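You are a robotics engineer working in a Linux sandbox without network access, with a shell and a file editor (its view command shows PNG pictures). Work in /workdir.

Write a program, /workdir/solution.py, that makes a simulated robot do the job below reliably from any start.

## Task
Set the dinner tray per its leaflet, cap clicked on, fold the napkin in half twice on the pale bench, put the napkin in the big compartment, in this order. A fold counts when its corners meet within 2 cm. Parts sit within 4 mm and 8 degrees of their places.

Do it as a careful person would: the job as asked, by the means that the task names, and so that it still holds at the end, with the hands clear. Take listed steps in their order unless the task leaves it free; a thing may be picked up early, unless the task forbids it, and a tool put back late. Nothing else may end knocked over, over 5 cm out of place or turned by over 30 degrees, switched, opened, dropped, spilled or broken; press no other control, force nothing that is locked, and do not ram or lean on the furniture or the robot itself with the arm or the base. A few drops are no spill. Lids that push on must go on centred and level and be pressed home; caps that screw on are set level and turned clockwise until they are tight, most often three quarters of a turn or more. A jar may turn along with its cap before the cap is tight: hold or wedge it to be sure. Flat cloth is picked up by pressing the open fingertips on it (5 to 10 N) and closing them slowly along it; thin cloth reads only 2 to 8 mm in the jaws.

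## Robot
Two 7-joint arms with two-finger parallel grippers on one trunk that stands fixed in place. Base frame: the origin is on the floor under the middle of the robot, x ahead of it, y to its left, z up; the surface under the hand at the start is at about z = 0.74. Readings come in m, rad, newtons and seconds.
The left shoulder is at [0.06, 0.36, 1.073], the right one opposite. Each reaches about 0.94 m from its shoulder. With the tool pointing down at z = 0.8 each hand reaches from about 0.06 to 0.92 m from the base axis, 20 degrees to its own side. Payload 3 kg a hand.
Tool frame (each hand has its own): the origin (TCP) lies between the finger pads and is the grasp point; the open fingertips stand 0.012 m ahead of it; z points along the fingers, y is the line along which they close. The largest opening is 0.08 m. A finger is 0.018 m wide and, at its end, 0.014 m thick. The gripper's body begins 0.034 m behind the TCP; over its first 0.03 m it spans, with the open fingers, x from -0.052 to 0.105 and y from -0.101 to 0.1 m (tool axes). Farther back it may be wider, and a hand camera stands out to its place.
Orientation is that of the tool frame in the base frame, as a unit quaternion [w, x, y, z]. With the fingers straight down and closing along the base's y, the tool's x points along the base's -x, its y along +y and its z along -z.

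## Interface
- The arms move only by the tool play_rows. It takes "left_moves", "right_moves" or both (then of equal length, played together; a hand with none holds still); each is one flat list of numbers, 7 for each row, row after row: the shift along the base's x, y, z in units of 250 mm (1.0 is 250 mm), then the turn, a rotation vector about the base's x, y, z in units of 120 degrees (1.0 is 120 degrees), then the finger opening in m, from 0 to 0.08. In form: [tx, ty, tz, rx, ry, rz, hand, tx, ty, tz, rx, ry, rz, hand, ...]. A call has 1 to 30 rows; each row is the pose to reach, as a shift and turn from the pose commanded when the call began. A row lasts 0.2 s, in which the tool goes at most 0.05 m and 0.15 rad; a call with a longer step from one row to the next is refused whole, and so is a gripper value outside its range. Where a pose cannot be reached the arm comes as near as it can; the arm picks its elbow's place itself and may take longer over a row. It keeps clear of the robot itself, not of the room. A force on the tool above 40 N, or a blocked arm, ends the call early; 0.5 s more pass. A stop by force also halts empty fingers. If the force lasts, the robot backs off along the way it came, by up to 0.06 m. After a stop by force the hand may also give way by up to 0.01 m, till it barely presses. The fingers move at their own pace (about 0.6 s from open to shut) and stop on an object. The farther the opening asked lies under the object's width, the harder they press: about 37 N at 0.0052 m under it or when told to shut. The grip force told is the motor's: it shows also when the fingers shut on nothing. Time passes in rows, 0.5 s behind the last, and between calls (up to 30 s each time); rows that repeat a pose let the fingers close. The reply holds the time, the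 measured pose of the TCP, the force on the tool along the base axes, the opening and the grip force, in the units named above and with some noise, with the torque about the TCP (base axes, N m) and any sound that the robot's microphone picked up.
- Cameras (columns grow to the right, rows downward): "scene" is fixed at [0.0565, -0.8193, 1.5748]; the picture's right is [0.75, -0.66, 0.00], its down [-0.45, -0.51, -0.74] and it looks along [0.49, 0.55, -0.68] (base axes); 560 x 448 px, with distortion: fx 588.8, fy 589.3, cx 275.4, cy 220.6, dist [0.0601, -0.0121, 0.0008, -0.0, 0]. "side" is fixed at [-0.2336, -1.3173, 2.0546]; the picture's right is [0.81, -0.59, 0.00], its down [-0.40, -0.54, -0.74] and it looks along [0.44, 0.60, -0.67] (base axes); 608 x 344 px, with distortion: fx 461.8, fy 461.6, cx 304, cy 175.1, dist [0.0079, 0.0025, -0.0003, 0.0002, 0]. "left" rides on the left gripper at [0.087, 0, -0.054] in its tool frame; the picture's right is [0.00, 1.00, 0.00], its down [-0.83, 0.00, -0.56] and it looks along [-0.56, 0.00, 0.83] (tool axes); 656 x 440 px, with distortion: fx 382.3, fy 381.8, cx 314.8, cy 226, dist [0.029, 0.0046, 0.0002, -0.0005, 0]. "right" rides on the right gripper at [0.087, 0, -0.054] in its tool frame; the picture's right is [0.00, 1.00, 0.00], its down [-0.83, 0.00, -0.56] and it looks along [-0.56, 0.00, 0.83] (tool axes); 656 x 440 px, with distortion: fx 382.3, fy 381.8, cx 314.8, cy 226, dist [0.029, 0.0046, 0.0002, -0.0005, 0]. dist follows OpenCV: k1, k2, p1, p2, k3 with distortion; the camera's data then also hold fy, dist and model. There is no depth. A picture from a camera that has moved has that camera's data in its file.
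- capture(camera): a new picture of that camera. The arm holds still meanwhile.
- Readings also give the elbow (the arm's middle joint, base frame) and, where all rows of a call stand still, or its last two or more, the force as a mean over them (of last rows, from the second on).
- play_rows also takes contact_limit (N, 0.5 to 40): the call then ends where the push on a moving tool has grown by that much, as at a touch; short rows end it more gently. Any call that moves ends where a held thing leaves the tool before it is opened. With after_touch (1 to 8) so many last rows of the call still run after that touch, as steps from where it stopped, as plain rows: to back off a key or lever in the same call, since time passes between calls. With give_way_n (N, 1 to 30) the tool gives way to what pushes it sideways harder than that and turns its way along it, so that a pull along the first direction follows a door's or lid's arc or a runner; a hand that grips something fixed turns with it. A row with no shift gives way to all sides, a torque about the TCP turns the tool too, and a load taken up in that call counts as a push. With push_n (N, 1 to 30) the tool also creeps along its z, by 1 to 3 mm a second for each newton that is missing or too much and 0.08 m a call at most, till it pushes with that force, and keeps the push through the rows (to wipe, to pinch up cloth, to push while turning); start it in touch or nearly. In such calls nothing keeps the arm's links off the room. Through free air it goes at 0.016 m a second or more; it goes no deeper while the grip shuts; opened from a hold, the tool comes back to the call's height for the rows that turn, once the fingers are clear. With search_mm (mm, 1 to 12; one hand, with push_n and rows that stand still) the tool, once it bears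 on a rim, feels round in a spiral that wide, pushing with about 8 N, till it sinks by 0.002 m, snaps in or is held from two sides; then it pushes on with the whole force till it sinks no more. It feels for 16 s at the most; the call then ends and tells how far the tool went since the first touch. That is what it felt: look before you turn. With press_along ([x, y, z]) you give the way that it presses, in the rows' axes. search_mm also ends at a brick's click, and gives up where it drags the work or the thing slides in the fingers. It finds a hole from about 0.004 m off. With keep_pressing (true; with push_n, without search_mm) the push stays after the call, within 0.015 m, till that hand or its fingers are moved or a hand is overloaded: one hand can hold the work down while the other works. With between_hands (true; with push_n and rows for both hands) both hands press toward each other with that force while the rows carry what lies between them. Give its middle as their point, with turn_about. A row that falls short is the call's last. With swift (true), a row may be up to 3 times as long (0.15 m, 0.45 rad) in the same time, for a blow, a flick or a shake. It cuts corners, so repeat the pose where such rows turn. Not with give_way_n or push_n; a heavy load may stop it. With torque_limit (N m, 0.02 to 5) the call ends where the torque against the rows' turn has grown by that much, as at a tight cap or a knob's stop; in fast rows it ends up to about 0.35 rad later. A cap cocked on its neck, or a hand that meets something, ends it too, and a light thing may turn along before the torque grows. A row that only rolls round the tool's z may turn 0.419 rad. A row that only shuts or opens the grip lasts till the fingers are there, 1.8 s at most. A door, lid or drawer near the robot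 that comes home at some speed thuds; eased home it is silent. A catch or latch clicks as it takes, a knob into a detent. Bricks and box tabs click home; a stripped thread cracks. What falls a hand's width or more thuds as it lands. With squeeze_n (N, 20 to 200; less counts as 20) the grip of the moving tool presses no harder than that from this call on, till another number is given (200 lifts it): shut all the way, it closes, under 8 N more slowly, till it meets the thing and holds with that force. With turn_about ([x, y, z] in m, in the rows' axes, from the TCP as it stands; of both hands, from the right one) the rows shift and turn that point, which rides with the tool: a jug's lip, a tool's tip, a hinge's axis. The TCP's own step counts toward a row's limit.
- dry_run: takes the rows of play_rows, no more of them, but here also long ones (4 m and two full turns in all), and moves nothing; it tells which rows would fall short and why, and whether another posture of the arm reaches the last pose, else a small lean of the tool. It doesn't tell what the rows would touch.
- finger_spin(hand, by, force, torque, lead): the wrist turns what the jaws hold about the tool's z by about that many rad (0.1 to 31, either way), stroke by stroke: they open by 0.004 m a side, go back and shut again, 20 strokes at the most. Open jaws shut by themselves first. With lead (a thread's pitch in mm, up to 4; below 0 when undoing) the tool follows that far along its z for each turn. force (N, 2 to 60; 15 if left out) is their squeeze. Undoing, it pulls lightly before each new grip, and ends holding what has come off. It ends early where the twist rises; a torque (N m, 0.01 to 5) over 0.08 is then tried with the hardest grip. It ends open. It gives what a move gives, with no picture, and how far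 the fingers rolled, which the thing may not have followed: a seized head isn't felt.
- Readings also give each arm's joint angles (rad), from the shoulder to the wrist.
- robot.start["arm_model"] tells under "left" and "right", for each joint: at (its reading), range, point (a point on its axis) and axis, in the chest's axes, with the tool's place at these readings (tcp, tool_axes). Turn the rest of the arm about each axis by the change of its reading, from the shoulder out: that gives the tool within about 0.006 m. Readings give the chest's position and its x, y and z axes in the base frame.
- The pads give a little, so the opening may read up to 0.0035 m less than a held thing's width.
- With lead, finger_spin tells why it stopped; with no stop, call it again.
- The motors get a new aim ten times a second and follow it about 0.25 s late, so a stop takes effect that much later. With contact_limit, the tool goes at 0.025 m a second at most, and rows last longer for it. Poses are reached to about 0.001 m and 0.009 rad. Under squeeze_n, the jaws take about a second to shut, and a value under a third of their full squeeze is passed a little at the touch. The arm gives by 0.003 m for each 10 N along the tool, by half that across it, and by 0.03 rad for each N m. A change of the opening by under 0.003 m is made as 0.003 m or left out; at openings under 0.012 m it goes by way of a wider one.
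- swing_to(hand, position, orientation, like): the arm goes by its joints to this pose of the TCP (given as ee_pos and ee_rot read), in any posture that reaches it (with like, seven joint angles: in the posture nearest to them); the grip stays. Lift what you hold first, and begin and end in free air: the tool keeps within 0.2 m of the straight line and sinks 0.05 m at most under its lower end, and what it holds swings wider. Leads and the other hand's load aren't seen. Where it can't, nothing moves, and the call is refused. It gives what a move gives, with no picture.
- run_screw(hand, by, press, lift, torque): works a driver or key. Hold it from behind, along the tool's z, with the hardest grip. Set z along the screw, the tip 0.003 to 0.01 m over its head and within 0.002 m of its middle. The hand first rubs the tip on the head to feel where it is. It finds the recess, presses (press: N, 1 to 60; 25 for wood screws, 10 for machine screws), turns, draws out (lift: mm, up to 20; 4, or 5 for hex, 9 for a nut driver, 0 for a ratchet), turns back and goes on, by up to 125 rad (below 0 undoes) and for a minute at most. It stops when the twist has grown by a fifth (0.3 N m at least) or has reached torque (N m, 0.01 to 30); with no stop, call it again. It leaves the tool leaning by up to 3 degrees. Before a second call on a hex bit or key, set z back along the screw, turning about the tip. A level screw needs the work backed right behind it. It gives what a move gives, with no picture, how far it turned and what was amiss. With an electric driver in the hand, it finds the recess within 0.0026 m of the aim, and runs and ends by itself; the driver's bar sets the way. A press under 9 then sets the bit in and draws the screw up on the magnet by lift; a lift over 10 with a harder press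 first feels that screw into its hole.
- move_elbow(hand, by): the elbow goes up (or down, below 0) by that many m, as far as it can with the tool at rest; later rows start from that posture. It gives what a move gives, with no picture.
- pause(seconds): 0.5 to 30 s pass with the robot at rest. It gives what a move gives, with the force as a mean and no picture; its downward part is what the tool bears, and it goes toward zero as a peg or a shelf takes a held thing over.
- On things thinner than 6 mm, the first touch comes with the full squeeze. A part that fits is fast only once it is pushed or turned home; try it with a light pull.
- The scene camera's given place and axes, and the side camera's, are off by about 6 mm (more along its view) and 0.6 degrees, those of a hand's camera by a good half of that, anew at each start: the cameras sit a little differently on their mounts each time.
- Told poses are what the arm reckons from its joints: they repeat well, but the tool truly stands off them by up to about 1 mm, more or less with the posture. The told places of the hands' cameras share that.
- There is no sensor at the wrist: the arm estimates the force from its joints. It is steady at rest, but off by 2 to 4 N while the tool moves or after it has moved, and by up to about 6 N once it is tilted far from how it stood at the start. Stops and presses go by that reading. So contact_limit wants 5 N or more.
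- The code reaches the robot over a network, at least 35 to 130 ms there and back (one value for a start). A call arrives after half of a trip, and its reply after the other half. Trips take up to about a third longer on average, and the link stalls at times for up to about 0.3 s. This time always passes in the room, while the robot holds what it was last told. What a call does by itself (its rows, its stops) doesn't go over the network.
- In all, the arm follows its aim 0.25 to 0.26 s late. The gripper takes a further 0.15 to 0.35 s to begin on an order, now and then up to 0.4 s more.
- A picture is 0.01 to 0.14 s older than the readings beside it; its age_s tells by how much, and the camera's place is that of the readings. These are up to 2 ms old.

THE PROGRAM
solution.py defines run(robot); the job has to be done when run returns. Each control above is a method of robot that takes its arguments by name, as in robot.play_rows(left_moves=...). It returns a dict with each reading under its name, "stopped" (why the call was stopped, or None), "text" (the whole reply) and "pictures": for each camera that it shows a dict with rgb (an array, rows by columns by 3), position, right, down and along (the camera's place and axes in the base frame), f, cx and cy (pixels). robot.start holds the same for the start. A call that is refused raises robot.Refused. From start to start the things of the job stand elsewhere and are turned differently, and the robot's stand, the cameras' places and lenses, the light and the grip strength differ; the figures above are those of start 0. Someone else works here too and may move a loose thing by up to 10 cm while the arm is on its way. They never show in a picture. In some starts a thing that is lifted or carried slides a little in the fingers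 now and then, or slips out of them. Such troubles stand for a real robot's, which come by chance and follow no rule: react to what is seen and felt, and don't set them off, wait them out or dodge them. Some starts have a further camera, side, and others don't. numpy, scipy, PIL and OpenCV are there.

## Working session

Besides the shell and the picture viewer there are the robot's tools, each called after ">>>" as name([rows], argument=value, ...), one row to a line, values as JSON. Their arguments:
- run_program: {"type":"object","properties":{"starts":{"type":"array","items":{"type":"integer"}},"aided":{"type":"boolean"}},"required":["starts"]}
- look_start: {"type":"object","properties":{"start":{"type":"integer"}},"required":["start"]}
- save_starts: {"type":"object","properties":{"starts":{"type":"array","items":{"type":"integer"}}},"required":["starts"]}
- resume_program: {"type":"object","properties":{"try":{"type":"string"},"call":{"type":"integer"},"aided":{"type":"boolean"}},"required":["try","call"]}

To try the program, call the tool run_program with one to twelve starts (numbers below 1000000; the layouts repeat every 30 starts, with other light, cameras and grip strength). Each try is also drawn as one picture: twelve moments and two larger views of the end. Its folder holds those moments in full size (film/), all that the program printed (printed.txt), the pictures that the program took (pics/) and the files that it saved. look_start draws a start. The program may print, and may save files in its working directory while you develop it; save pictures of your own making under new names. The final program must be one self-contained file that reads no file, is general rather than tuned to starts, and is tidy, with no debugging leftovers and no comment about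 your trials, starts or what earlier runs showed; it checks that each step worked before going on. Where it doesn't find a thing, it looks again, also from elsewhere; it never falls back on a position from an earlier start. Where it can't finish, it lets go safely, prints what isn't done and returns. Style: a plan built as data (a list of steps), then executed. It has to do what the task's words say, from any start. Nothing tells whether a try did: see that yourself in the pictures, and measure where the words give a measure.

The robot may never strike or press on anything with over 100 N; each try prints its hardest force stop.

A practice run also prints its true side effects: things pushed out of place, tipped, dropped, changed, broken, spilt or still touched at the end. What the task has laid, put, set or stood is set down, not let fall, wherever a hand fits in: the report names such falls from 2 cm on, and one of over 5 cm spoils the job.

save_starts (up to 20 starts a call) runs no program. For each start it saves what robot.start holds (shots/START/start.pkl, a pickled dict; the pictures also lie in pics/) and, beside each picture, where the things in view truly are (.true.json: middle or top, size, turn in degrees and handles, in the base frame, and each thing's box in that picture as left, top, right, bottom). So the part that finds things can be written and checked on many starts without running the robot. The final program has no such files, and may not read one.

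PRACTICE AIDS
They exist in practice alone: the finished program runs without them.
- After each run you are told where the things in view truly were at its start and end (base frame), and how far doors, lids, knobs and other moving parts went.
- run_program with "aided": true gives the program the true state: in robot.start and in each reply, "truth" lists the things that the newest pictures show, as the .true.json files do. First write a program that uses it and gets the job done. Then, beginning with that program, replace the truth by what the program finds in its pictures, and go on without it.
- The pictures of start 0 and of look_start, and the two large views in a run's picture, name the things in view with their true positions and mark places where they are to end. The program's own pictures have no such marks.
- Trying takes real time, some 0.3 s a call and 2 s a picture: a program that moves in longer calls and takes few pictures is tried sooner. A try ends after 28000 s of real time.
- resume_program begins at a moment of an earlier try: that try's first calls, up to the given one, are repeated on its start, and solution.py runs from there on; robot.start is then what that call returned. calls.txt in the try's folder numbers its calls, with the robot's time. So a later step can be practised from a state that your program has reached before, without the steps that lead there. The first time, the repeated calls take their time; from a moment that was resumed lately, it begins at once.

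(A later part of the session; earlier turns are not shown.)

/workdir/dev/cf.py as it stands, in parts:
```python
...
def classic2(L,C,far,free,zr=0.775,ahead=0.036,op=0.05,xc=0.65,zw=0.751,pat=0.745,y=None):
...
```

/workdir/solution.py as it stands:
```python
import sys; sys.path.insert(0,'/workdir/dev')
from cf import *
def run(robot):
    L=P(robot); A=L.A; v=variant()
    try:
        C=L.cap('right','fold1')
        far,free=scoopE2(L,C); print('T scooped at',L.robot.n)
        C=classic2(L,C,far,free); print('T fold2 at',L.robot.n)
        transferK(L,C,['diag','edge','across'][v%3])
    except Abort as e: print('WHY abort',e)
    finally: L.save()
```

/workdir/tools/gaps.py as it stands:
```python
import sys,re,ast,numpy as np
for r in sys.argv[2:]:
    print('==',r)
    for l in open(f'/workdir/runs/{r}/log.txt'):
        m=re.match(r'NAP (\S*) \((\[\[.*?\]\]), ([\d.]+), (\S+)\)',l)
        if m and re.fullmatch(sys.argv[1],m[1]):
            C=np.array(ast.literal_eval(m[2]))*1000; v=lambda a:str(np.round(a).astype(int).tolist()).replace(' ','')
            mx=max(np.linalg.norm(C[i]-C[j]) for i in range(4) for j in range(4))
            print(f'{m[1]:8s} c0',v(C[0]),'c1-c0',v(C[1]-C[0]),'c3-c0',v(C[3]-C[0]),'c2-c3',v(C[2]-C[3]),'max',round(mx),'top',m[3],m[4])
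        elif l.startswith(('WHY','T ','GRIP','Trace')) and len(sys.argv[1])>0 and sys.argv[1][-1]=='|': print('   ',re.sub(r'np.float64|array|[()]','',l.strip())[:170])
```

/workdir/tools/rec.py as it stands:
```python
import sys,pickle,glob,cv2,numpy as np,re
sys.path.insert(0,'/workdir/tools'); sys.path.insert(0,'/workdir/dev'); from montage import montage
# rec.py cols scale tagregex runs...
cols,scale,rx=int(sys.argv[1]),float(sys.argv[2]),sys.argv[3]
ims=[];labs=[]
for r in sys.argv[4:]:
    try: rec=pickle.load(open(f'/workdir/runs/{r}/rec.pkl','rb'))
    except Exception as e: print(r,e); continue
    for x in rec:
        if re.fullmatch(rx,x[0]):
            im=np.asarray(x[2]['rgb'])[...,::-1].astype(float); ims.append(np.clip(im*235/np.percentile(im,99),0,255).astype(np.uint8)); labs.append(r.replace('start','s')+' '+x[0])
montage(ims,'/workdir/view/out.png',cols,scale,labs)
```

>>> resume_program(try="058_start7", call=70, aided=true)

```text
start 7: the program ran to its end; ended at 222 s after 32 calls; force stops 0; side effects: none; picture: runs/068_start7/film.png
truly, at the start (base frame, m): tea cup middle [0.453, 0.169, 0.78], turned -91.0 degrees; dipping dish middle [0.451, 0.087, 0.757], turned -91.0 degrees; vinegar flask middle [0.449, 0.011, 0.779], turned -91.0 degrees; tea cup lid middle [0.53, 0.127, 0.758], turned -91.0 degrees; walnut chopstick middle [0.362, 0.091, 0.759], turned -91.0 degrees; walnut chopstick middle [0.396, 0.09, 0.759], turned -91.0 degrees; flask cap middle [0.528, 0.037, 0.754], turned -91.0 degrees; napkin middle [0.672, 0.265, 0.757], its own corners [[0.613, 0.327, 0.741], [0.594, 0.187, 0.741], [0.751, 0.199, 0.741], [0.734, 0.344, 0.741]], 25% lying open; pale bench top [0.696, -0.25, 0.74], turned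 -90.0 degrees; big compartment top [0.576, -0.525, 0.745], turned -90.0 degrees; dinner tray leaflet middle [0.846, -0.253, 0.873], turned -84.0 degrees; grey prep tray middle [0.454, 0.089, 0.748], turned -91.0 degrees; dinner tray middle [0.521, -0.525, 0.748], turned -90.0 degrees; chopstick cup middle [0.686, 0.548, 0.79], turned -90.0 degrees
truly, at the end (base frame, m): tea cup middle [0.427, -0.449, 0.781], turned -92.0 degrees; dipping dish middle [0.429, -0.524, 0.758], turned -51.0 degrees; vinegar flask middle [0.429, -0.6, 0.78], turned -46.0 degrees; tea cup lid middle [0.427, -0.449, 0.825], turned -121.0 degrees; walnut chopstick middle [0.362, 0.091, 0.759], turned -91.0 degrees; walnut chopstick middle [0.396, 0.09, 0.759], turned -91.0 degrees; flask cap middle [0.528, 0.037, 0.754], turned -91.0 degrees; napkin middle [0.597, -0.524, 0.75], its own corners [[0.526, -0.442, 0.747], [0.532, -0.446, 0.746], [0.531, -0.44, 0.76], [0.523, -0.438, 0.756]], 26% lying open; pale bench top [0.696, -0.25, 0.74], turned -90.0 degrees; big compartment top [0.576, -0.525, 0.745], turned -90.0 degrees; dinner tray middle [0.521, -0.525, 0.748], turned -90.0 degrees; grey prep tray middle [0.454, 0.089, 0.748], turned -91.0 degrees; dinner tray leaflet middle [0.846, -0.253, 0.873], turned -84.0 degrees
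```

```bash
cd /workdir; python3 tools/gaps.py 'fold1|mid2|open2|fold2|up4|dragged4|end|' 066_start8 067_start0 068_start7 | cut -c1-130;  python3 tools/rec.py 4 0.62 'open2|up2|fold2|held4|up4|dragged4|end|down2' 066_start8 067_start0 068_start7
```

```text
== 066_start8
fold1    c0 [311,-114,741] c1-c0 [7,-10,0] c3-c0 [319,0,1] c2-c3 [5,-5,-1] max 324 top 0.757 0.51
    GRIP None ['left', 13.0, 0.0032, 43.1, [ 0.5979, -0.1324,  0.7417], 'right', 11.0, 0.0051, 11.3, [ 0.6004, -0.2533,  0.7431]]
         c0 [321,-110,741] c1-c0 [4,-9,0] c3-c0 [278,-6,4] c2-c3 [0,-4,-4] max 278 top 0.76 0.46
    T rel [[1, 12, -1], [1, 16, 3]] 0.0032
         c0 [321,-110,741] c1-c0 [4,-9,0] c3-c0 [278,-6,4] c2-c3 [0,-4,-4] max 278 top 0.76 0.46
    T scooped at 7
mid2     c0 [459,-97,741] c1-c0 [5,-10,0] c3-c0 [88,-19,94] c2-c3 [0,-4,-3] max 130 top 0.853 0.27
open2    c0 [457,-98,741] c1-c0 [6,-9,0] c3-c0 [4,-3,19] c2-c3 [6,-3,1] max 23 top 0.767 0.27
    GRIP [[ 1.9, -0.3, -0.4], [-2.1,  0.1, -0.3]]
fold2    c0 [457,-98,741] c1-c0 [5,-9,0] c3-c0 [-2,-1,10] c2-c3 [4,-3,1] max 15 top 0.758 0.27
    T fold2 at 21
    T K [ 0.606 -0.262] 0.5547251571724506
    GRIP None ['right', 12.8, 0.0028, 43.0, [ 0.5724, -0.2241,  0.7417]]
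    T off [ 0.0336 -0.0379]
up4      c0 [462,-104,741] c1-c0 [5,-9,0] c3-c0 [-2,-1,10] c2-c3 [4,-3,2] max 15 top 0.809 0.23
dragged4 c0 [541,-416,746] c1-c0 [4,-3,0] c3-c0 [-3,-4,10] c2-c3 [3,-4,2] max 14 top 0.794 0.24
end      c0 [540,-416,746] c1-c0 [4,-2,0] c3-c0 [-4,-4,10] c2-c3 [4,-3,1] max 13 top 0.769 0.26
== 067_start0
fold1    c0 [315,-113,741] c1-c0 [8,-10,0] c3-c0 [317,-2,2] c2-c3 [5,-11,-2] max 322 top 0.757 0.52
    GRIP None ['left', 11.1, 0.0063, 10.7, [ 0.5991, -0.1388,  0.7416], 'right', 11.9, 0.0087, 36.8, [ 0.6033, -0.2565,  0.7437]]
         c0 [323,-112,741] c1-c0 [6,-10,0] c3-c0 [278,-7,3] c2-c3 [0,-9,-3] max 278 top 0.757 0.47
    T rel [[2, 11, -1], [2, 20, 2]] 0.0063
         c0 [323,-112,741] c1-c0 [6,-10,0] c3-c0 [278,-7,3] c2-c3 [0,-9,-3] max 278 top 0.757 0.47
    T scooped at 7
mid2     c0 [457,-107,741] c1-c0 [6,-11,0] c3-c0 [91,-13,92] c2-c3 [0,-10,-1] max 131 top 0.855 0.26
open2    c0 [454,-108,741] c1-c0 [5,-11,0] c3-c0 [11,4,22] c2-c3 [4,-5,-2] max 27 top 0.763 0.27
    GRIP [[-0.3, -2.4,  1.9], [0.3, 0.2, 2. ]]
fold2    c0 [454,-108,741] c1-c0 [4,-11,0] c3-c0 [2,7,8] c2-c3 [4,-6,3] max 20 top 0.759 0.28
    T fold2 at 21
    T K [ 0.604 -0.27 ] 0.5513945955484149
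    GRIP None ['right', 13.4, 0.0063, 8.3, [ 0.5808, -0.2154,  0.7423]]
    T off [ 0.0232 -0.0546]
up4      c0 [459,-109,741] c1-c0 [5,-11,0] c3-c0 [6,5,17] c2-c3 [3,-2,-2] max 23 top 0.811 0.22
dragged4 c0 [525,-425,746] c1-c0 [3,-5,0] c3-c0 [-1,0,11] c2-c3 [4,-2,0] max 13 top 0.797 0.22
end      c0 [525,-425,747] c1-c0 [3,-5,-1] c3-c0 [-2,0,7] c2-c3 [4,-2,1] max 11 top 0.77 0.26
== 068_start7
fold1    c0 [315,-114,741] c1-c0 [8,-8,0] c3-c0 [318,0,0] c2-c3 [7,-7,0] max 325 top 0.757 0.51
    GRIP None ['left', 12.6, 0.006, 11.6, [ 0.6026, -0.1351,  0.7419], 'right', 12.0, 0.0075, 21.3, [ 0.601 , -0.2533,  0.7437]]
         c0 [324,-109,741] c1-c0 [4,-8,0] c3-c0 [281,-8,4] c2-c3 [0,-5,-3] max 281 top 0.76 0.46
    T rel [[2, 13, 0], [2, 18, 3]] 0.006
         c0 [324,-109,741] c1-c0 [4,-8,0] c3-c0 [281,-8,4] c2-c3 [0,-5,-3] max 281 top 0.76 0.46
    T scooped at 7
mid2     c0 [458,-101,741] c1-c0 [4,-9,0] c3-c0 [88,-16,92] c2-c3 [0,-7,-3] max 128 top 0.853 0.26
open2    c0 [455,-102,741] c1-c0 [5,-8,0] c3-c0 [1,5,18] c2-c3 [11,-4,3] max 24 top 0.762 0.27
    GRIP [[-0.1,  1.5,  3.1], [0.1, 0.8, 1.8]]
fold2    c0 [455,-102,741] c1-c0 [5,-8,0] c3-c0 [-4,7,10] c2-c3 [5,-4,-1] max 20 top 0.758 0.28
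    T fold2 at 21
    T K [ 0.602 -0.264] 0.5504361906706353
    GRIP None [10.9] ['right', 0.0042, 7.3, 0.347]
    T off [ 0.0177 -0.0249]
up4      c0 [461,-113,741] c1-c0 [7,-6,0] c3-c0 [3,3,19] c2-c3 [3,-2,-4] max 21 top 0.802 0.22
dragged4 c0 [525,-443,747] c1-c0 [7,-4,-1] c3-c0 [-1,4,13] c2-c3 [7,-1,2] max 18 top 0.788 0.24
end      c0 [526,-442,747] c1-c0 [6,-4,-1] c3-c0 [-3,4,9] c2-c3 [8,-2,4] max 16 top 0.772 0.26
```

View /workdir/view/out.png

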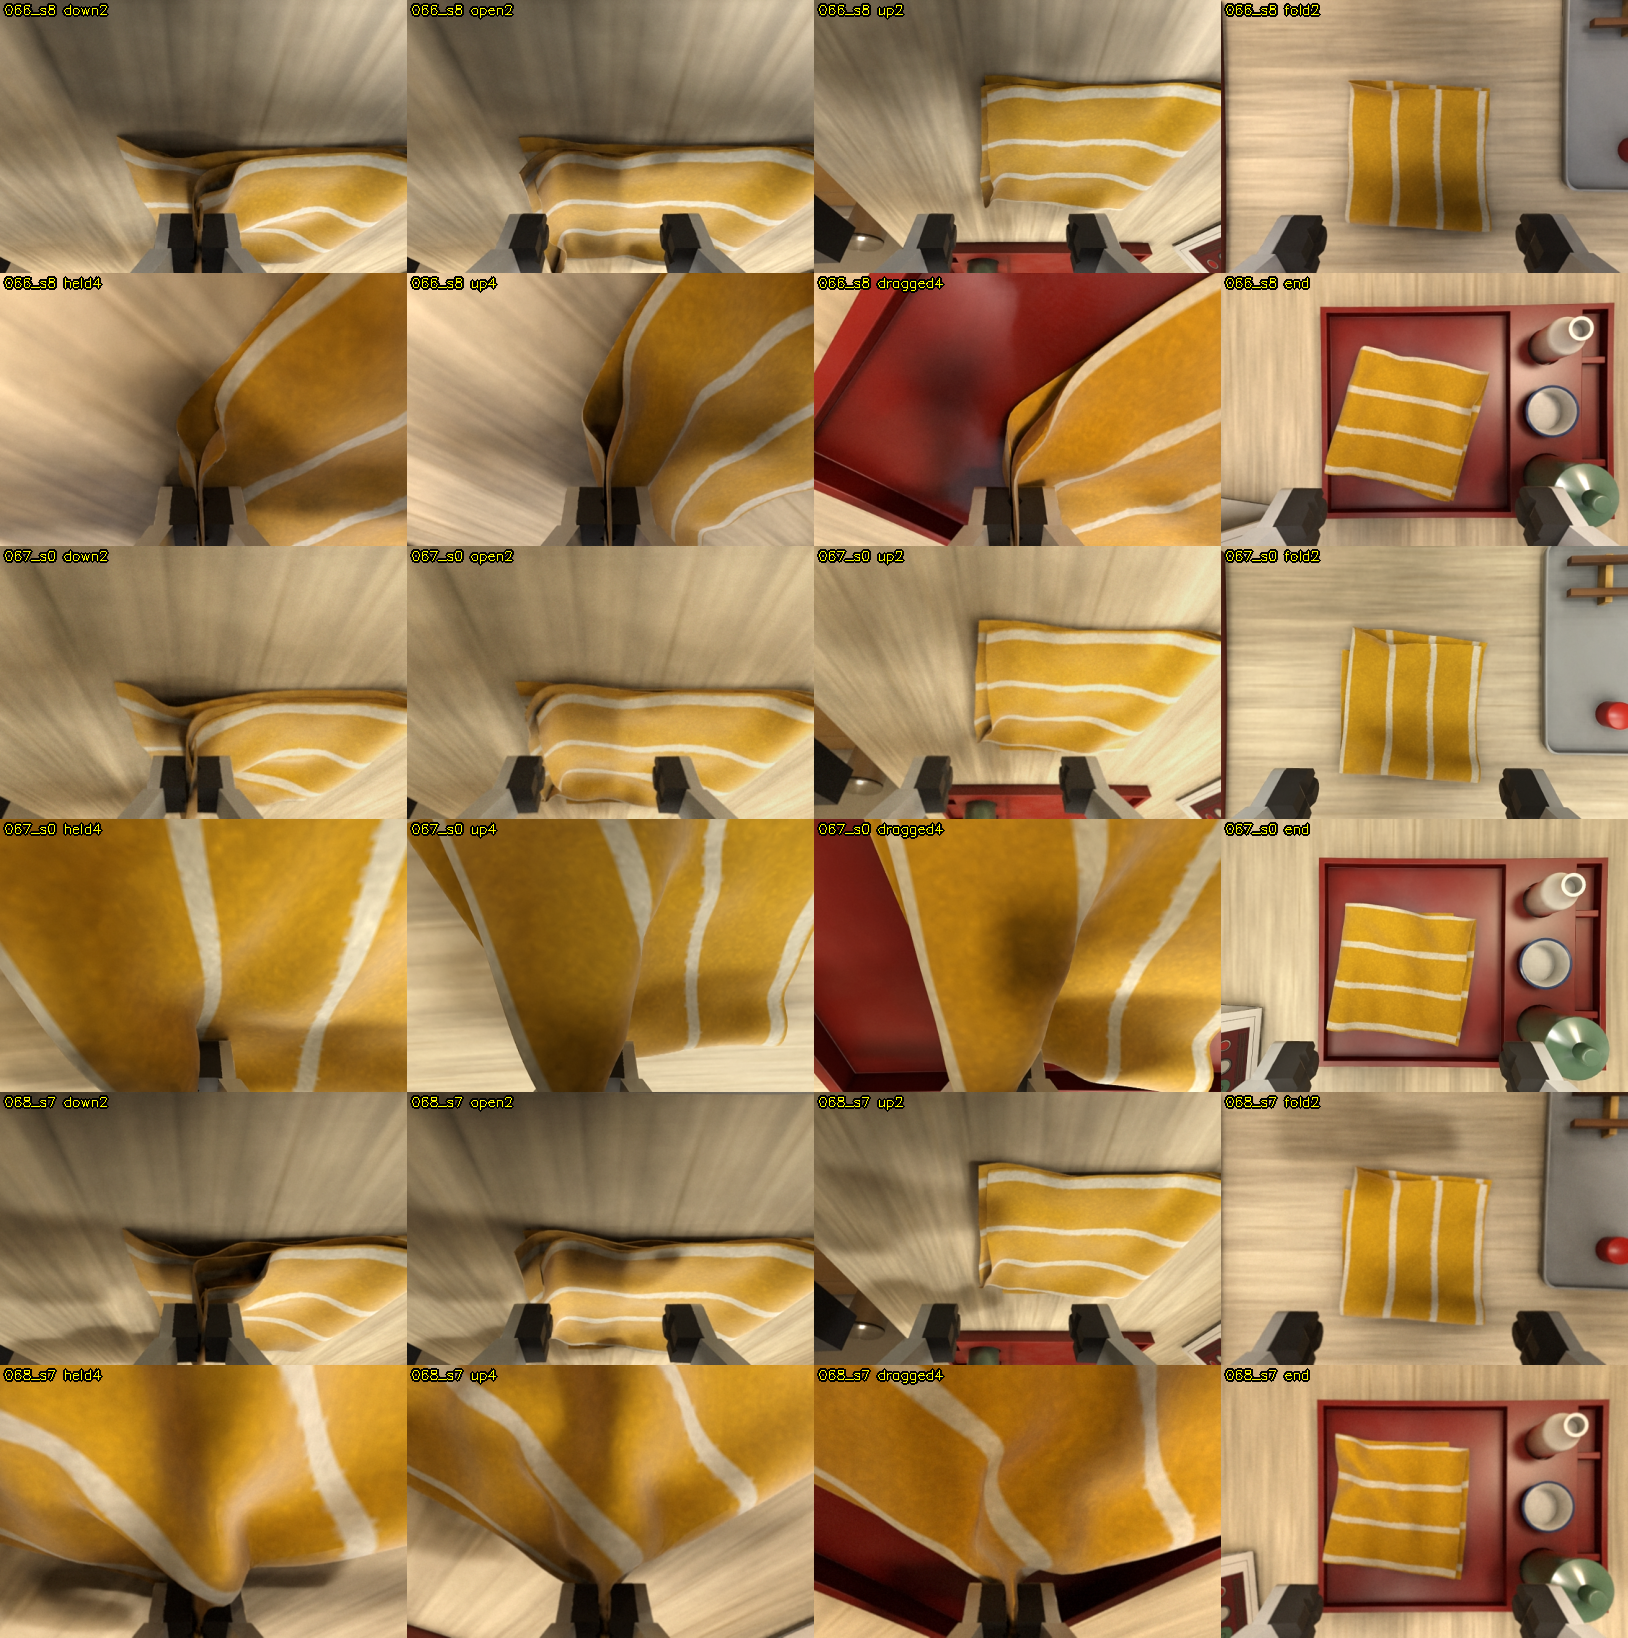

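```bash
cd /workdir
sed -n 1,40p runs/058_start1/calls.txt | cut -c1-150 | head -16; ls runs | grep ^057; cat runs/057_start6/printed.txt | head; python3 - <<'EOF'
import pickle
rec=pickle.load(open('/workdir/runs/010_start0/rec.pkl','rb'))
print(len(rec),[r[0] for r in rec]); print([type(x) for x in rec[0]])
for t in rec[0][3] if isinstance(rec[0][3],list) else rec[0][2]: print(t)
import json,glob
seen={}
for f in glob.glob('/workdir/shots/3/**/*.true.json',recursive=True):
    d=json.load(open(f)); d=d if isinstance(d,list) else d['things']
    for t in d: seen[t['name']]=t
for t in seen.values(): print(t)
EOF
```

```text
1 0.1 s capture
2 2.8 s play_rows
3 3.6 s play_rows
4 3.6 s capture
5 5.8 s play_rows
6 7.4 s play_rows
7 9.4 s play_rows
8 11.0 s play_rows
9 16.8 s play_rows
10 22.5 s play_rows
11 28.3 s play_rows
12 34.0 s play_rows
13 39.4 s play_rows
14 41.2 s play_rows
15 44.3 s play_rows
16 44.4 s capture
057_start0
057_start1
057_start10
057_start12
057_start2
057_start20
057_start3
057_start5
057_start6
057_start7
057_start8
057_start9
Traceback (most recent call last):
  File "solution.py", line 8, in run
    C=spreadP(L,xl,-0.21+dx,dx); print('T laid at',L.robot.n)
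  File "/workdir/dev/pipe.py", line 18, in spreadP
    C=L.cap('left','heap')
  File "/workdir/dev/pipe.py", line 6, in cap
49 ['survey_tray', 'tray', 'tray', 'tray', 'survey_mid', 'survey_parts', 'parts', 'hover tea cup', 'around tea cup', 'held tea cup', 'preplace tea cup', 'placed tea cup', 'parts', 'hover dipping dish', 'around dipping dish', 'held dipping dish', 'preplace dipping dish', 'placed dipping dish', 'parts', 'hover tea cup lid', 'around tea cup lid', 'held tea cup lid', 'preplace tea cup lid', 'placed tea cup lid', 'parts', 'hover vinegar flask', 'around vinegar flask', 'held vinegar flask', 'preplace vinegar flask', 'placed vinegar flask', 'parts', 'hover flask cap', 'around flask cap', 'held flask cap', 'preplace flask cap', 'placed flask cap', 'parts', 'hover walnut chopstick', 'around walnut chopstick', 'held walnut chopstick', 'preplace walnut chopstick', 'placed walnut chopstick', 'parts', 'hover walnut chopstick', 'around walnut chopstick', 'held walnut chopstick', 'preplace walnut chopstick', 'placed walnut chopstick', 'end']
[<class 'str'>, <class 'str'>, <class 'dict'>, <class 'list'>, <class 'dict'>]
{'name': 'tea cup', 'centre': [0.459, 0.168, 0.78], 'size': [0.056, 0.056, 0.072], 'yaw': -90.0, 'tilt': 0, 'foot_top_z': [0.744, 0.816]}
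{'name': 'dipping dish', 'centre': [0.459, 0.086, 0.757], 'size': [0.058, 0.058, 0.027], 'yaw': -90.0, 'tilt': 0, 'foot_top_z': [0.744, 0.771]}
{'name': 'vinegar flask', 'centre': [0.459, 0.01, 0.779], 'size': [0.038, 0.038, 0.07], 'yaw': -90.0, 'tilt': 0, 'foot_top_z': [0.744, 0.814]}
{'name': 'tea cup lid', 'centre': [0.537, 0.128, 0.758], 'size': [0.058, 0.058, 0.029], 'yaw': -90.0, 'tilt': 0, 'foot_top_z': [0.744, 0.773]}
{'name': 'walnut chopstick', 'centre': [0.37, 0.088, 0.759], 'size': [0.21, 0.007, 0.007], 'yaw': -90.0, 'tilt': 0, 'foot_top_z': [0.756, 0.763]}
{'name': 'walnut chopstick', 'centre': [0.404, 0.088, 0.759], 'size': [0.21, 0.007, 0.007], 'yaw': -90.0, 'tilt': 0, 'foot_top_z': [0.756, 0.763]}
{'name': 'flask cap', 'centre': [0.537, 0.038, 0.754], 'size': [0.03, 0.03, 0.02], 'yaw': -90.0, 'tilt': 0, 'foot_top_z': [0.744, 0.764]}
{'name': 'napkin', 'centre': [0.672, 0.264, 0.757], 'corners': [[0.59, 0.327, 0.753], [0.594, 0.187, 0.741], [0.751, 0.198, 0.741], [0.734, 0.344, 0.741]], 'top_z': 0.804, 'own_corners': [[0.613, 0.327, 0.741], [0.594, 0.187, 0.741], [0.751, 0.198, 0.741], [0.734, 0.344, 0.741]], 'lies_open': 0.25}
{'name': 'pale bench', 'top': [0.696, -0.25, 0.74], 'size': [1.26, 0.78], 'yaw': -90.0}
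{'name': 'big compartment', 'top': [0.576, -0.525, 0.745], 'size': [0.23, 0.21], 'yaw': -90.0}
{'name': 'bamboo peg', 'centre': [0.465, 0.525, 0.791], 'size': [0.013, 0.013, 0.085], 'yaw': -90.0, 'tilt': 0, 'foot_top_z': [0.749, 0.834]}
{'name': 'bamboo peg', 'centre': [0.509, 0.525, 0.791], 'size': [0.013, 0.013, 0.085], 'yaw': -90.0, 'tilt': 0, 'foot_top_z': [0.749, 0.834]}
{'name': 'bamboo peg', 'centre': [0.465, 0.57, 0.791], 'size': [0.013, 0.013, 0.085], 'yaw': -90.0, 'tilt': 0, 'foot_top_z': [0.749, 0.834]}
{'name': 'bamboo peg', 'centre': [0.553, 0.525, 0.791], 'size': [0.013, 0.013, 0.085], 'yaw': -90.0, 'tilt': 0, 'foot_top_z': [0.749, 0.834]}
{'name': 'bamboo peg', 'centre': [0.509, 0.57, 0.791], 'size': [0.013, 0.013, 0.085], 'yaw': -90.0, 'tilt': 0, 'foot_top_z': [0.749, 0.834]}
{'name': 'bamboo peg', 'centre': [0.553, 0.57, 0.791], 'size': [0.013, 0.013, 0.085], 'yaw': -90.0, 'tilt': 0, 'foot_top_z': [0.749, 0.834]}
{'name': 'tea cup', 'centre': [0.434, 0.193, 0.78], 'size': [0.056, 0.056, 0.072], 'yaw': -90.0, 'tilt': 0, 'foot_top_z': [0.744, 0.816], 'box': [220, -3, 320, 36]}
{'name': 'dipping dish', 'centre': [0.434, 0.111, 0.757], 'size': [0.058, 0.058, 0.027], 'yaw': -90.0, 'tilt': 0, 'foot_top_z': [0.744, 0.771], 'box': [103, -5, 189, 25]}
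{'name': 'vinegar flask', 'centre': [0.433, 0.035, 0.779], 'size': [0.038, 0.038, 0.07], 'yaw': -90.0, 'tilt': 0, 'foot_top_z': [0.744, 0.814], 'box': [-34, -9, 62, 9]}
{'name': 'tea cup lid', 'centre': [0.512, 0.152, 0.758], 'size': [0.058, 0.058, 0.029], 'yaw': -90.0, 'tilt': 0, 'foot_top_z': [0.744, 0.773], 'box': [192, 54, 270, 133]}
{'name': 'walnut chopstick', 'centre': [0.379, 0.113, 0.759], 'size': [0.21, 0.007, 0.007], 'yaw': -90.0, 'tilt': 0, 'foot_top_z': [0.756, 0.763]}
{'name': 'flask cap', 'centre': [0.511, 0.062, 0.754], 'size': [0.03, 0.03, 0.02], 'yaw': -90.0, 'tilt': 0, 'foot_top_z': [0.744, 0.764], 'box': [87, 70, 137, 117]}
{'name': 'napkin', 'centre': [0.672, 0.265, 0.757], 'corners': [[0.59, 0.328, 0.753], [0.594, 0.187, 0.741], [0.751, 0.199, 0.741], [0.734, 0.344, 0.741]], 'top_z': 0.804, 'own_corners': [[0.613, 0.327, 0.741], [0.594, 0.187, 0.741], [0.751, 0.199, 0.741], [0.734, 0.344, 0.741]], 'lies_open': 0.25, 'box': [269, 180, 454, 331]}
{'name': 'pale bench', 'top': [0.696, -0.25, 0.74], 'size': [1.26, 0.78], 'yaw': -90.0}
{'name': 'big compartment', 'top': [0.576, -0.525, 0.745], 'size': [0.23, 0.21], 'yaw': -90.0}
{'name': 'dinner tray leaflet', 'centre': [0.826, -0.26, 0.873], 'size': [0.42, 0.193, 0.265], 'yaw': -95.0, 'tilt': 0, 'foot_top_z': [0.74, 1.005], 'box': [-34, 299, 103, 461]}
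{'name': 'grey prep tray', 'centre': [0.437, 0.113, 0.748], 'size': [0.25, 0.24, 0.016], 'yaw': -90.0, 'tilt': 0, 'foot_top_z': [0.74, 0.756], 'box': [-34, -9, 348, 151]}
{'name': 'bamboo peg', 'centre': [0.597, 0.525, 0.791], 'size': [0.013, 0.013, 0.085], 'yaw': -90.0, 'tilt': 0, 'foot_top_z': [0.749, 0.834]}
```

```bash
cd /workdir; python3 tools/rec.py 4 0.62 '.*' 010_start7 2>&1 | tail -3; cat runs/010_start7/solution.py
```

```text
import sys; sys.path.insert(0,'/workdir/dev')
from dbg import *
def run(robot):
    quiet(); robot=Spy(robot); A=Arms(robot); h='right'
    rec=[]
    def cap(tag,c=h):
        r=robot.capture(camera=c); rec.append((tag,c,r['pictures'][c],r['truth'],{k:v for k,v in r.items() if k not in('pictures','truth')}))
        pickle.dump(rec,open('rec.pkl','wb')); return r
    def where(n): return np.array(robot.thing(n)['centre'])
    off=np.array(robot.thing('big compartment')['top'])-[0.576,-0.525,0.745]
    T=np.array([0.521,-0.525])+off[:2]
    A.move('left',[0.45,0.45,1.08],down(0))
    A.move(h,*look_pose([0.55,-0.45],0.45)); cap('survey_tray')
    for yaw,pit,ht in [(0,25,0.30),(90,15,0.26),(-70,15,0.26)]:
        if yaw<0: A.move(h,A.pos(h),down(D(10),D(15)))
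        A.move(h,*look_pose(T+[-0.03,0],ht,D(yaw),D(pit))); cap('tray')
    A.move(h,*look_pose([0.55,-0.15],0.45)); cap('survey_mid')
    A.move(h,*look_pose([0.48,0.05],0.36,D(40),D(20))); cap('survey_parts')
    W={'cup':T+[-0.093,0.075],'dish':T+[-0.093,0],'flask':T+[-0.093,-0.075]}
    jobs=[('tea cup',0.055,0.08,90,W['cup'],0.745,90),('dipping dish',0.0265,0.08,-45,W['dish'],0.745,90),('tea cup lid',0.030,0.04,30,W['cup'],0.811,0),
      ('vinegar flask',0.043,0.07,45,W['flask'],0.745,90),('flask cap',0.015,0.06,45,W['flask'],0.803,90),('walnut chopstick',0.0145,0.02,90,T+[-0.142,0],0.7545,90),('walnut chopstick',0.0145,0.02,90,T+[-0.154,0],0.7545,90)]
    for name,gz,op,yaw,goal,gfoot,yaw2 in jobs:
      for attempt in range(2):
        print('JOB',name)
        def find():
            c=[t for t in robot.truth if t['name']==name and t['centre'][1]>T[1]+0.13]
            return min(c,key=lambda t:-t['centre'][0]) if c else None
        A.move(h,*look_pose([0.48,0.05],0.30,D(40),D(20)),op); cap('parts')
        t=find()
        if t is None: print('gone'); break
        if 'chop' in name: yaw=t['yaw']+180
        if 'dish' in name: yaw=50
        p=at(t['centre'],t['foot_top_z'][0]+gz)
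        A.move(h,p+[0,0,0.07],down(D(yaw)),op); cap('hover '+name)
        t2=find()
        if t2 and np.linalg.norm(np.array(t2['centre'])-t['centre'])>0.003:
            print('MOVED',t,t2); t=t2; p=at(t['centre'],t['foot_top_z'][0]+gz)
            if 'chop' in name: yaw=t['yaw']+180
            A.move(h,p+[0,0,0.07],down(D(yaw)),op)
        A.move(h,p,speed=0.1); cap('around '+name); print(find())
        A.follow({h:[(None,None,0)]*2},squeeze_n=40)
        q=at(goal,gfoot+gz)
        z=max(0.835+gz,q[2]+0.02)
        why=A.follow({h:[(at(p,z),),(at(q,z),down(D(yaw2)))]})
        cap('held '+name); print([t for t in robot.truth if t['name']==name])
        if why: print('WHY',why); A.move(h,A.pos(h)+[0,0,0.03],None,op); continue
        A.move(h,q+[0,0,0.02],speed=0.1); A.move(h,q+[0,0,0.018])
        cap('preplace '+name)
        if 'cap' in name:
            A.move(h,q-[0,0,0.02],speed=0.025,contact_limit=6)
            A.follow({h:[(None,)]*8},push_n=25)
        elif 'chop' in name and goal[0]<T[0]-0.15:
            A.move(h,q+[0,0,0.0045],speed=0.025,contact_limit=6)
        else: A.move(h,q-[0,0,0.005],speed=0.025,contact_limit=6)
        A.move(h,None,None,min(op,A.opening(h)+0.015))
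        A.shift(h,[0,0,0.07]); cap('placed '+name); print([t for t in robot.truth if t['name']==name])
        break
    A.move(h,*look_pose(T+[-0.05,0],0.3,0,D(30)),0.08); cap('end')
```

```bash
cd /workdir && ls && wc -l dev/*.py tools/* && cat dev/base.py && cat dev/dbg.py
```

```text
dev
pics
runs
shots
solution.py
start0
tools
variant
view
  155 dev/base.py
   68 dev/ce.py
   60 dev/cf.py
   43 dev/cl.py
  407 dev/cw.py
   63 dev/dbg.py
   16 dev/kin.py
   89 dev/pipe.py
    9 tools/crop.py
   10 tools/gaps.py
    2 tools/log.sh
   19 tools/montage.py
    4 tools/nap.sh
    4 tools/pics.sh
   12 tools/rec.py
    2 tools/sum.sh
  963 total
import math

import cv2
import numpy as np
from scipy import ndimage
from scipy.optimize import least_squares
from scipy.spatial.transform import Rotation

HANDS = ("left", "right")
UP = np.array([0.0, 0.0, 1.0])
TIP = 0.012                 # the fingertips stand this far ahead of the TCP
WIDE = 0.08                 # the largest opening
ROW_TIME = 0.2
FINGERS_DOWN = Rotation.from_quat([0.0, 1.0, 0.0, 0.0])


class Failed(Exception):
    """A step that could not be done."""


def unit(v):
    v = np.asarray(v, float)
    return v / max(np.linalg.norm(v), 1e-12)


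def heading(angle):
    return np.array([math.cos(angle), math.sin(angle)])


def wrap(angle, period=2 * math.pi):
    return (angle + period / 2) % period - period / 2


def at(xy, z):
    return np.array([xy[0], xy[1], z], float)


def down(yaw=0.0, pitch=0.0):
    """Fingers down, turned by yaw; a positive pitch leans the fingertips toward the camera's side."""
    return Rotation.from_euler("yz", [pitch, yaw]) * FINGERS_DOWN


# ---------------------------------------------------------------- arms

class Arms:
    """Moves both hands through waypoints (position, orientation, opening)."""

    def __init__(self, robot):
        self.robot = robot
        self.state = robot.start
        self.grip = {hand: min(WIDE, robot.start[hand + "_opening"]) for hand in HANDS}

    def pos(self, hand):
        return np.array(self.state[hand + "_ee_pos"], float)

    def rot(self, hand):
        w, x, y, z = self.state[hand + "_ee_rot"]
        return Rotation.from_quat([x, y, z, w])

    def opening(self, hand):
        return self.state[hand + "_opening"]

    def force(self, hand):
        return np.array(self.state[hand + "_contact_force"], float)

    def call(self, name, **arguments):
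        reply = getattr(self.robot, name)(**arguments)
        if "left_ee_pos" in reply:
            self.state = reply
        return reply

    def _rows(self, paths, speed, turn_speed):
        """Cuts the legs between waypoints into rows, the same number for both hands."""
        last = {h: (self.pos(h), self.rot(h), self.grip[h]) for h in paths}
        rows = {h: [] for h in paths}
        for leg in zip(*paths.values()):
            goals, count = {}, 1
            for hand, waypoint in zip(paths, leg):
                given = tuple(waypoint) + (None,) * (3 - len(waypoint))
                p, r, g = (old if new is None else new for old, new in zip(last[hand], given))
                goals[hand] = (np.asarray(p, float), r, g)
                count = max(count, math.ceil(np.linalg.norm(p - last[hand][0]) / (speed * ROW_TIME)),
                            math.ceil((r * last[hand][1].inv()).magnitude() / (turn_speed * ROW_TIME)))
            for hand, (p, r, g) in goals.items():
                p0, r0, _ = last[hand]
                turn = (r * r0.inv()).as_rotvec()
                rows[hand] += [(p0 + (p - p0) * k / count, Rotation.from_rotvec(turn * k / count) * r0, g)
                               for k in range(1, count + 1)]
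            last = goals
        return rows

    def _flat(self, hand, rows):
        p0, r0 = self.pos(hand), self.rot(hand)
        flat = []
        for p, r, g in rows:
            flat += [*((p - p0) / 0.25), *((r * r0.inv()).as_rotvec() / math.radians(120)), np.clip(g, 0, WIDE)]
        return [float(v) for v in flat]

    def follow(self, paths, speed=0.2, turn_speed=0.6, **options):
        """Plays {hand: waypoints}; returns why it was stopped, or None."""
        rows = self._rows(paths, speed, turn_speed)
        total = len(next(iter(rows.values())))
        size = math.ceil(total / math.ceil(total / 30))
        for first in range(0, total, size):
            part = {h: r[first:first + size] for h, r in rows.items()}
            reply = self.call("play_rows", **{h + "_moves": self._flat(h, r) for h, r in part.items()}, **options)
            for hand, r in part.items():
                self.grip[hand] = r[-1][2]
            if reply["stopped"]:
                return reply["stopped"]
            if any(np.linalg.norm(self.pos(h) - r[-1][0]) > 0.015 or (self.rot(h) * r[-1][1].inv()).magnitude() > 0.08
                   for h, r in part.items()) and "push_n" not in options:
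                return "fell short"
        return None

    def move(self, hand, position=None, rotation=None, opening=None, **options):
        return self.follow({hand: [(position, rotation, opening)]}, **options)

    def shift(self, hand, by, **options):
        return self.move(hand, self.pos(hand) + by, **options)


# ---------------------------------------------------------------- pictures

class View:
    """A picture with its camera."""

    def __init__(self, picture):
        self.rgb = np.asarray(picture["rgb"])
        self.origin = np.array(picture["position"], float)
        axes = np.array([picture["right"], picture["down"], picture["along"]], float).T
        self.axes = Rotation.from_matrix(axes).as_matrix()
        self.f = np.array([picture["f"], picture.get("fy", picture["f"])], float)
        self.centre = np.array([picture["cx"], picture["cy"]], float)
        self.dist = np.array(picture.get("dist", np.zeros(5)), float)

    def project(self, points):
        q = (np.asarray(points, float) - self.origin) @ self.axes
        depth = np.maximum(q[..., 2], 1e-3)
        x, y = np.clip(q[..., 0] / depth, -1.6, 1.6), np.clip(q[..., 1] / depth, -1.6, 1.6)
        k1, k2, p1, p2, k3 = self.dist
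        r2 = x * x + y * y
        radial = 1 + r2 * (k1 + r2 * (k2 + r2 * k3))
        u = x * radial + 2 * p1 * x * y + p2 * (r2 + 2 * x * x)
        v = y * radial + p1 * (r2 + 2 * y * y) + 2 * p2 * x * y
        return np.stack([u, v], -1) * self.f + self.centre

    def rays(self, pixels):
        matrix = np.array([[self.f[0], 0, self.centre[0]], [0, self.f[1], self.centre[1]], [0, 0, 1]])
        flat = cv2.undistortPoints(np.asarray(pixels, float).reshape(-1, 1, 2), matrix, self.dist).reshape(-1, 2)
        return np.column_stack([flat, np.ones(len(flat))]) @ self.axes.T

    def on_plane(self, pixels, z):
        rays = self.rays(pixels)
        return self.origin + rays * ((z - self.origin[2]) / rays[:, 2])[:, None]
import sys,time,json,os,pickle
sys.path.insert(0,'/workdir/dev'); sys.path.insert(0,'/workdir/tools')
import numpy as np, cv2
from base import *
np.set_printoptions(precision=4,suppress=True,linewidth=200)
class Spy:
    """logs calls"""
    def __init__(s,robot,verbose=True):
        s._r=robot; s.start=robot.start; s.Refused=robot.Refused; s.n=0; s.truth=robot.start.get('truth'); s.verbose=verbose; s.t0=time.time(); s.last=robot.start
    def __getattr__(s,name):
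        f=getattr(s._r,name)
        def g(**k):
            t=time.time()
            try: r=f(**k)
            except s.Refused as e:
                print('  REFUSED',name,e); raise
            s.n+=1
            if r.get('truth'): s.truth=r['truth']
            if 'left_ee_pos' in r: s.last=r
            if name=='capture': s.pic=r
            if s.verbose:
                opts={a:b for a,b in k.items() if not a.endswith('_moves')}
                msg=f"  #{s.n} {name} {opts} rt={time.time()-t:.1f}"
                if 'left_ee_pos' in r and name!='capture':
                    msg+=f" t={r['time']}"
                    for h in HANDS:
                        if h+'_moves' in k or name!='play_rows':
                            msg+=f" | {h[0]}[{len(k.get(h+'_moves',[]))//7}] {r[h+'_ee_pos']} F{r[h+'_contact_force']} o={r[h+'_opening']} g={r[h+'_grasp_force']}"
                    extra=[l for l in r['text'].split('\n') if not l.startswith(('time','left_','right_','chest','left joints','right joints'))]
                    if extra: msg+=' || '+' / '.join(extra).replace('the force on the tool changed by as much as was asked; the commanded pose now lies on the row\'s line, as far along as the tool got','touch').replace('out of reach, approached as far as the arm can','SHORT')
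                elif name=='dry_run': msg+=r['text'].replace('\n',' / ')
                print(msg,flush=True)
            return r
        return g
    def thing(s,name):
        for t in s.truth or []:
            if t['name']==name: return t
def topview(v,x0,x1,y0,y1,z,res=0.001):
    X,Y=np.meshgrid(np.arange(x1,x0,-res),np.arange(y1,y0,-res),indexing='ij')
    uv=v.project(np.stack([X,Y,0*X+z],-1)).astype(np.float32)
    return cv2.remap(v.rgb,uv[...,0],uv[...,1],cv2.INTER_LINEAR)
def load_view(path):
    d=json.load(open(path[:-4]+'.json')); d['rgb']=cv2.imread(path)[...,::-1].copy(); return View(d)
D=math.radians
def start_no(): return int(os.getcwd().split('start')[-1].split('_')[0])
def look_pose(xy,height,yaw=0.0,pitch=D(34),z0=0.74):
    R=down(yaw,pitch)
    along=R.apply([-0.5626,0,0.8267])
    cam=at(xy,z0)-along*height/abs(along[2])
    return cam-R.apply([0.087,0,-0.054]),R
import builtins
def quiet():
    f=open('log.txt','w')
    def p(*a,**k):
        k.pop('flush',None); _print(*a,file=f,flush=True,**k)
    builtins.print=p
_print=builtins.print
def pinch(A,spots,opening=0.04,push=7):
    """spots: hand->(xy,R)"""
    A.follow({h:[(at(xy,0.82),R,opening),(at(xy,0.762),)] for h,(xy,R) in spots.items()})
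    for h,(xy,R) in spots.items():
        A.move(h,at(xy,0.745),speed=0.02,contact_limit=6)
    A.follow({h:[(None,None,0)]*2 for h in spots},push_n=push)
```

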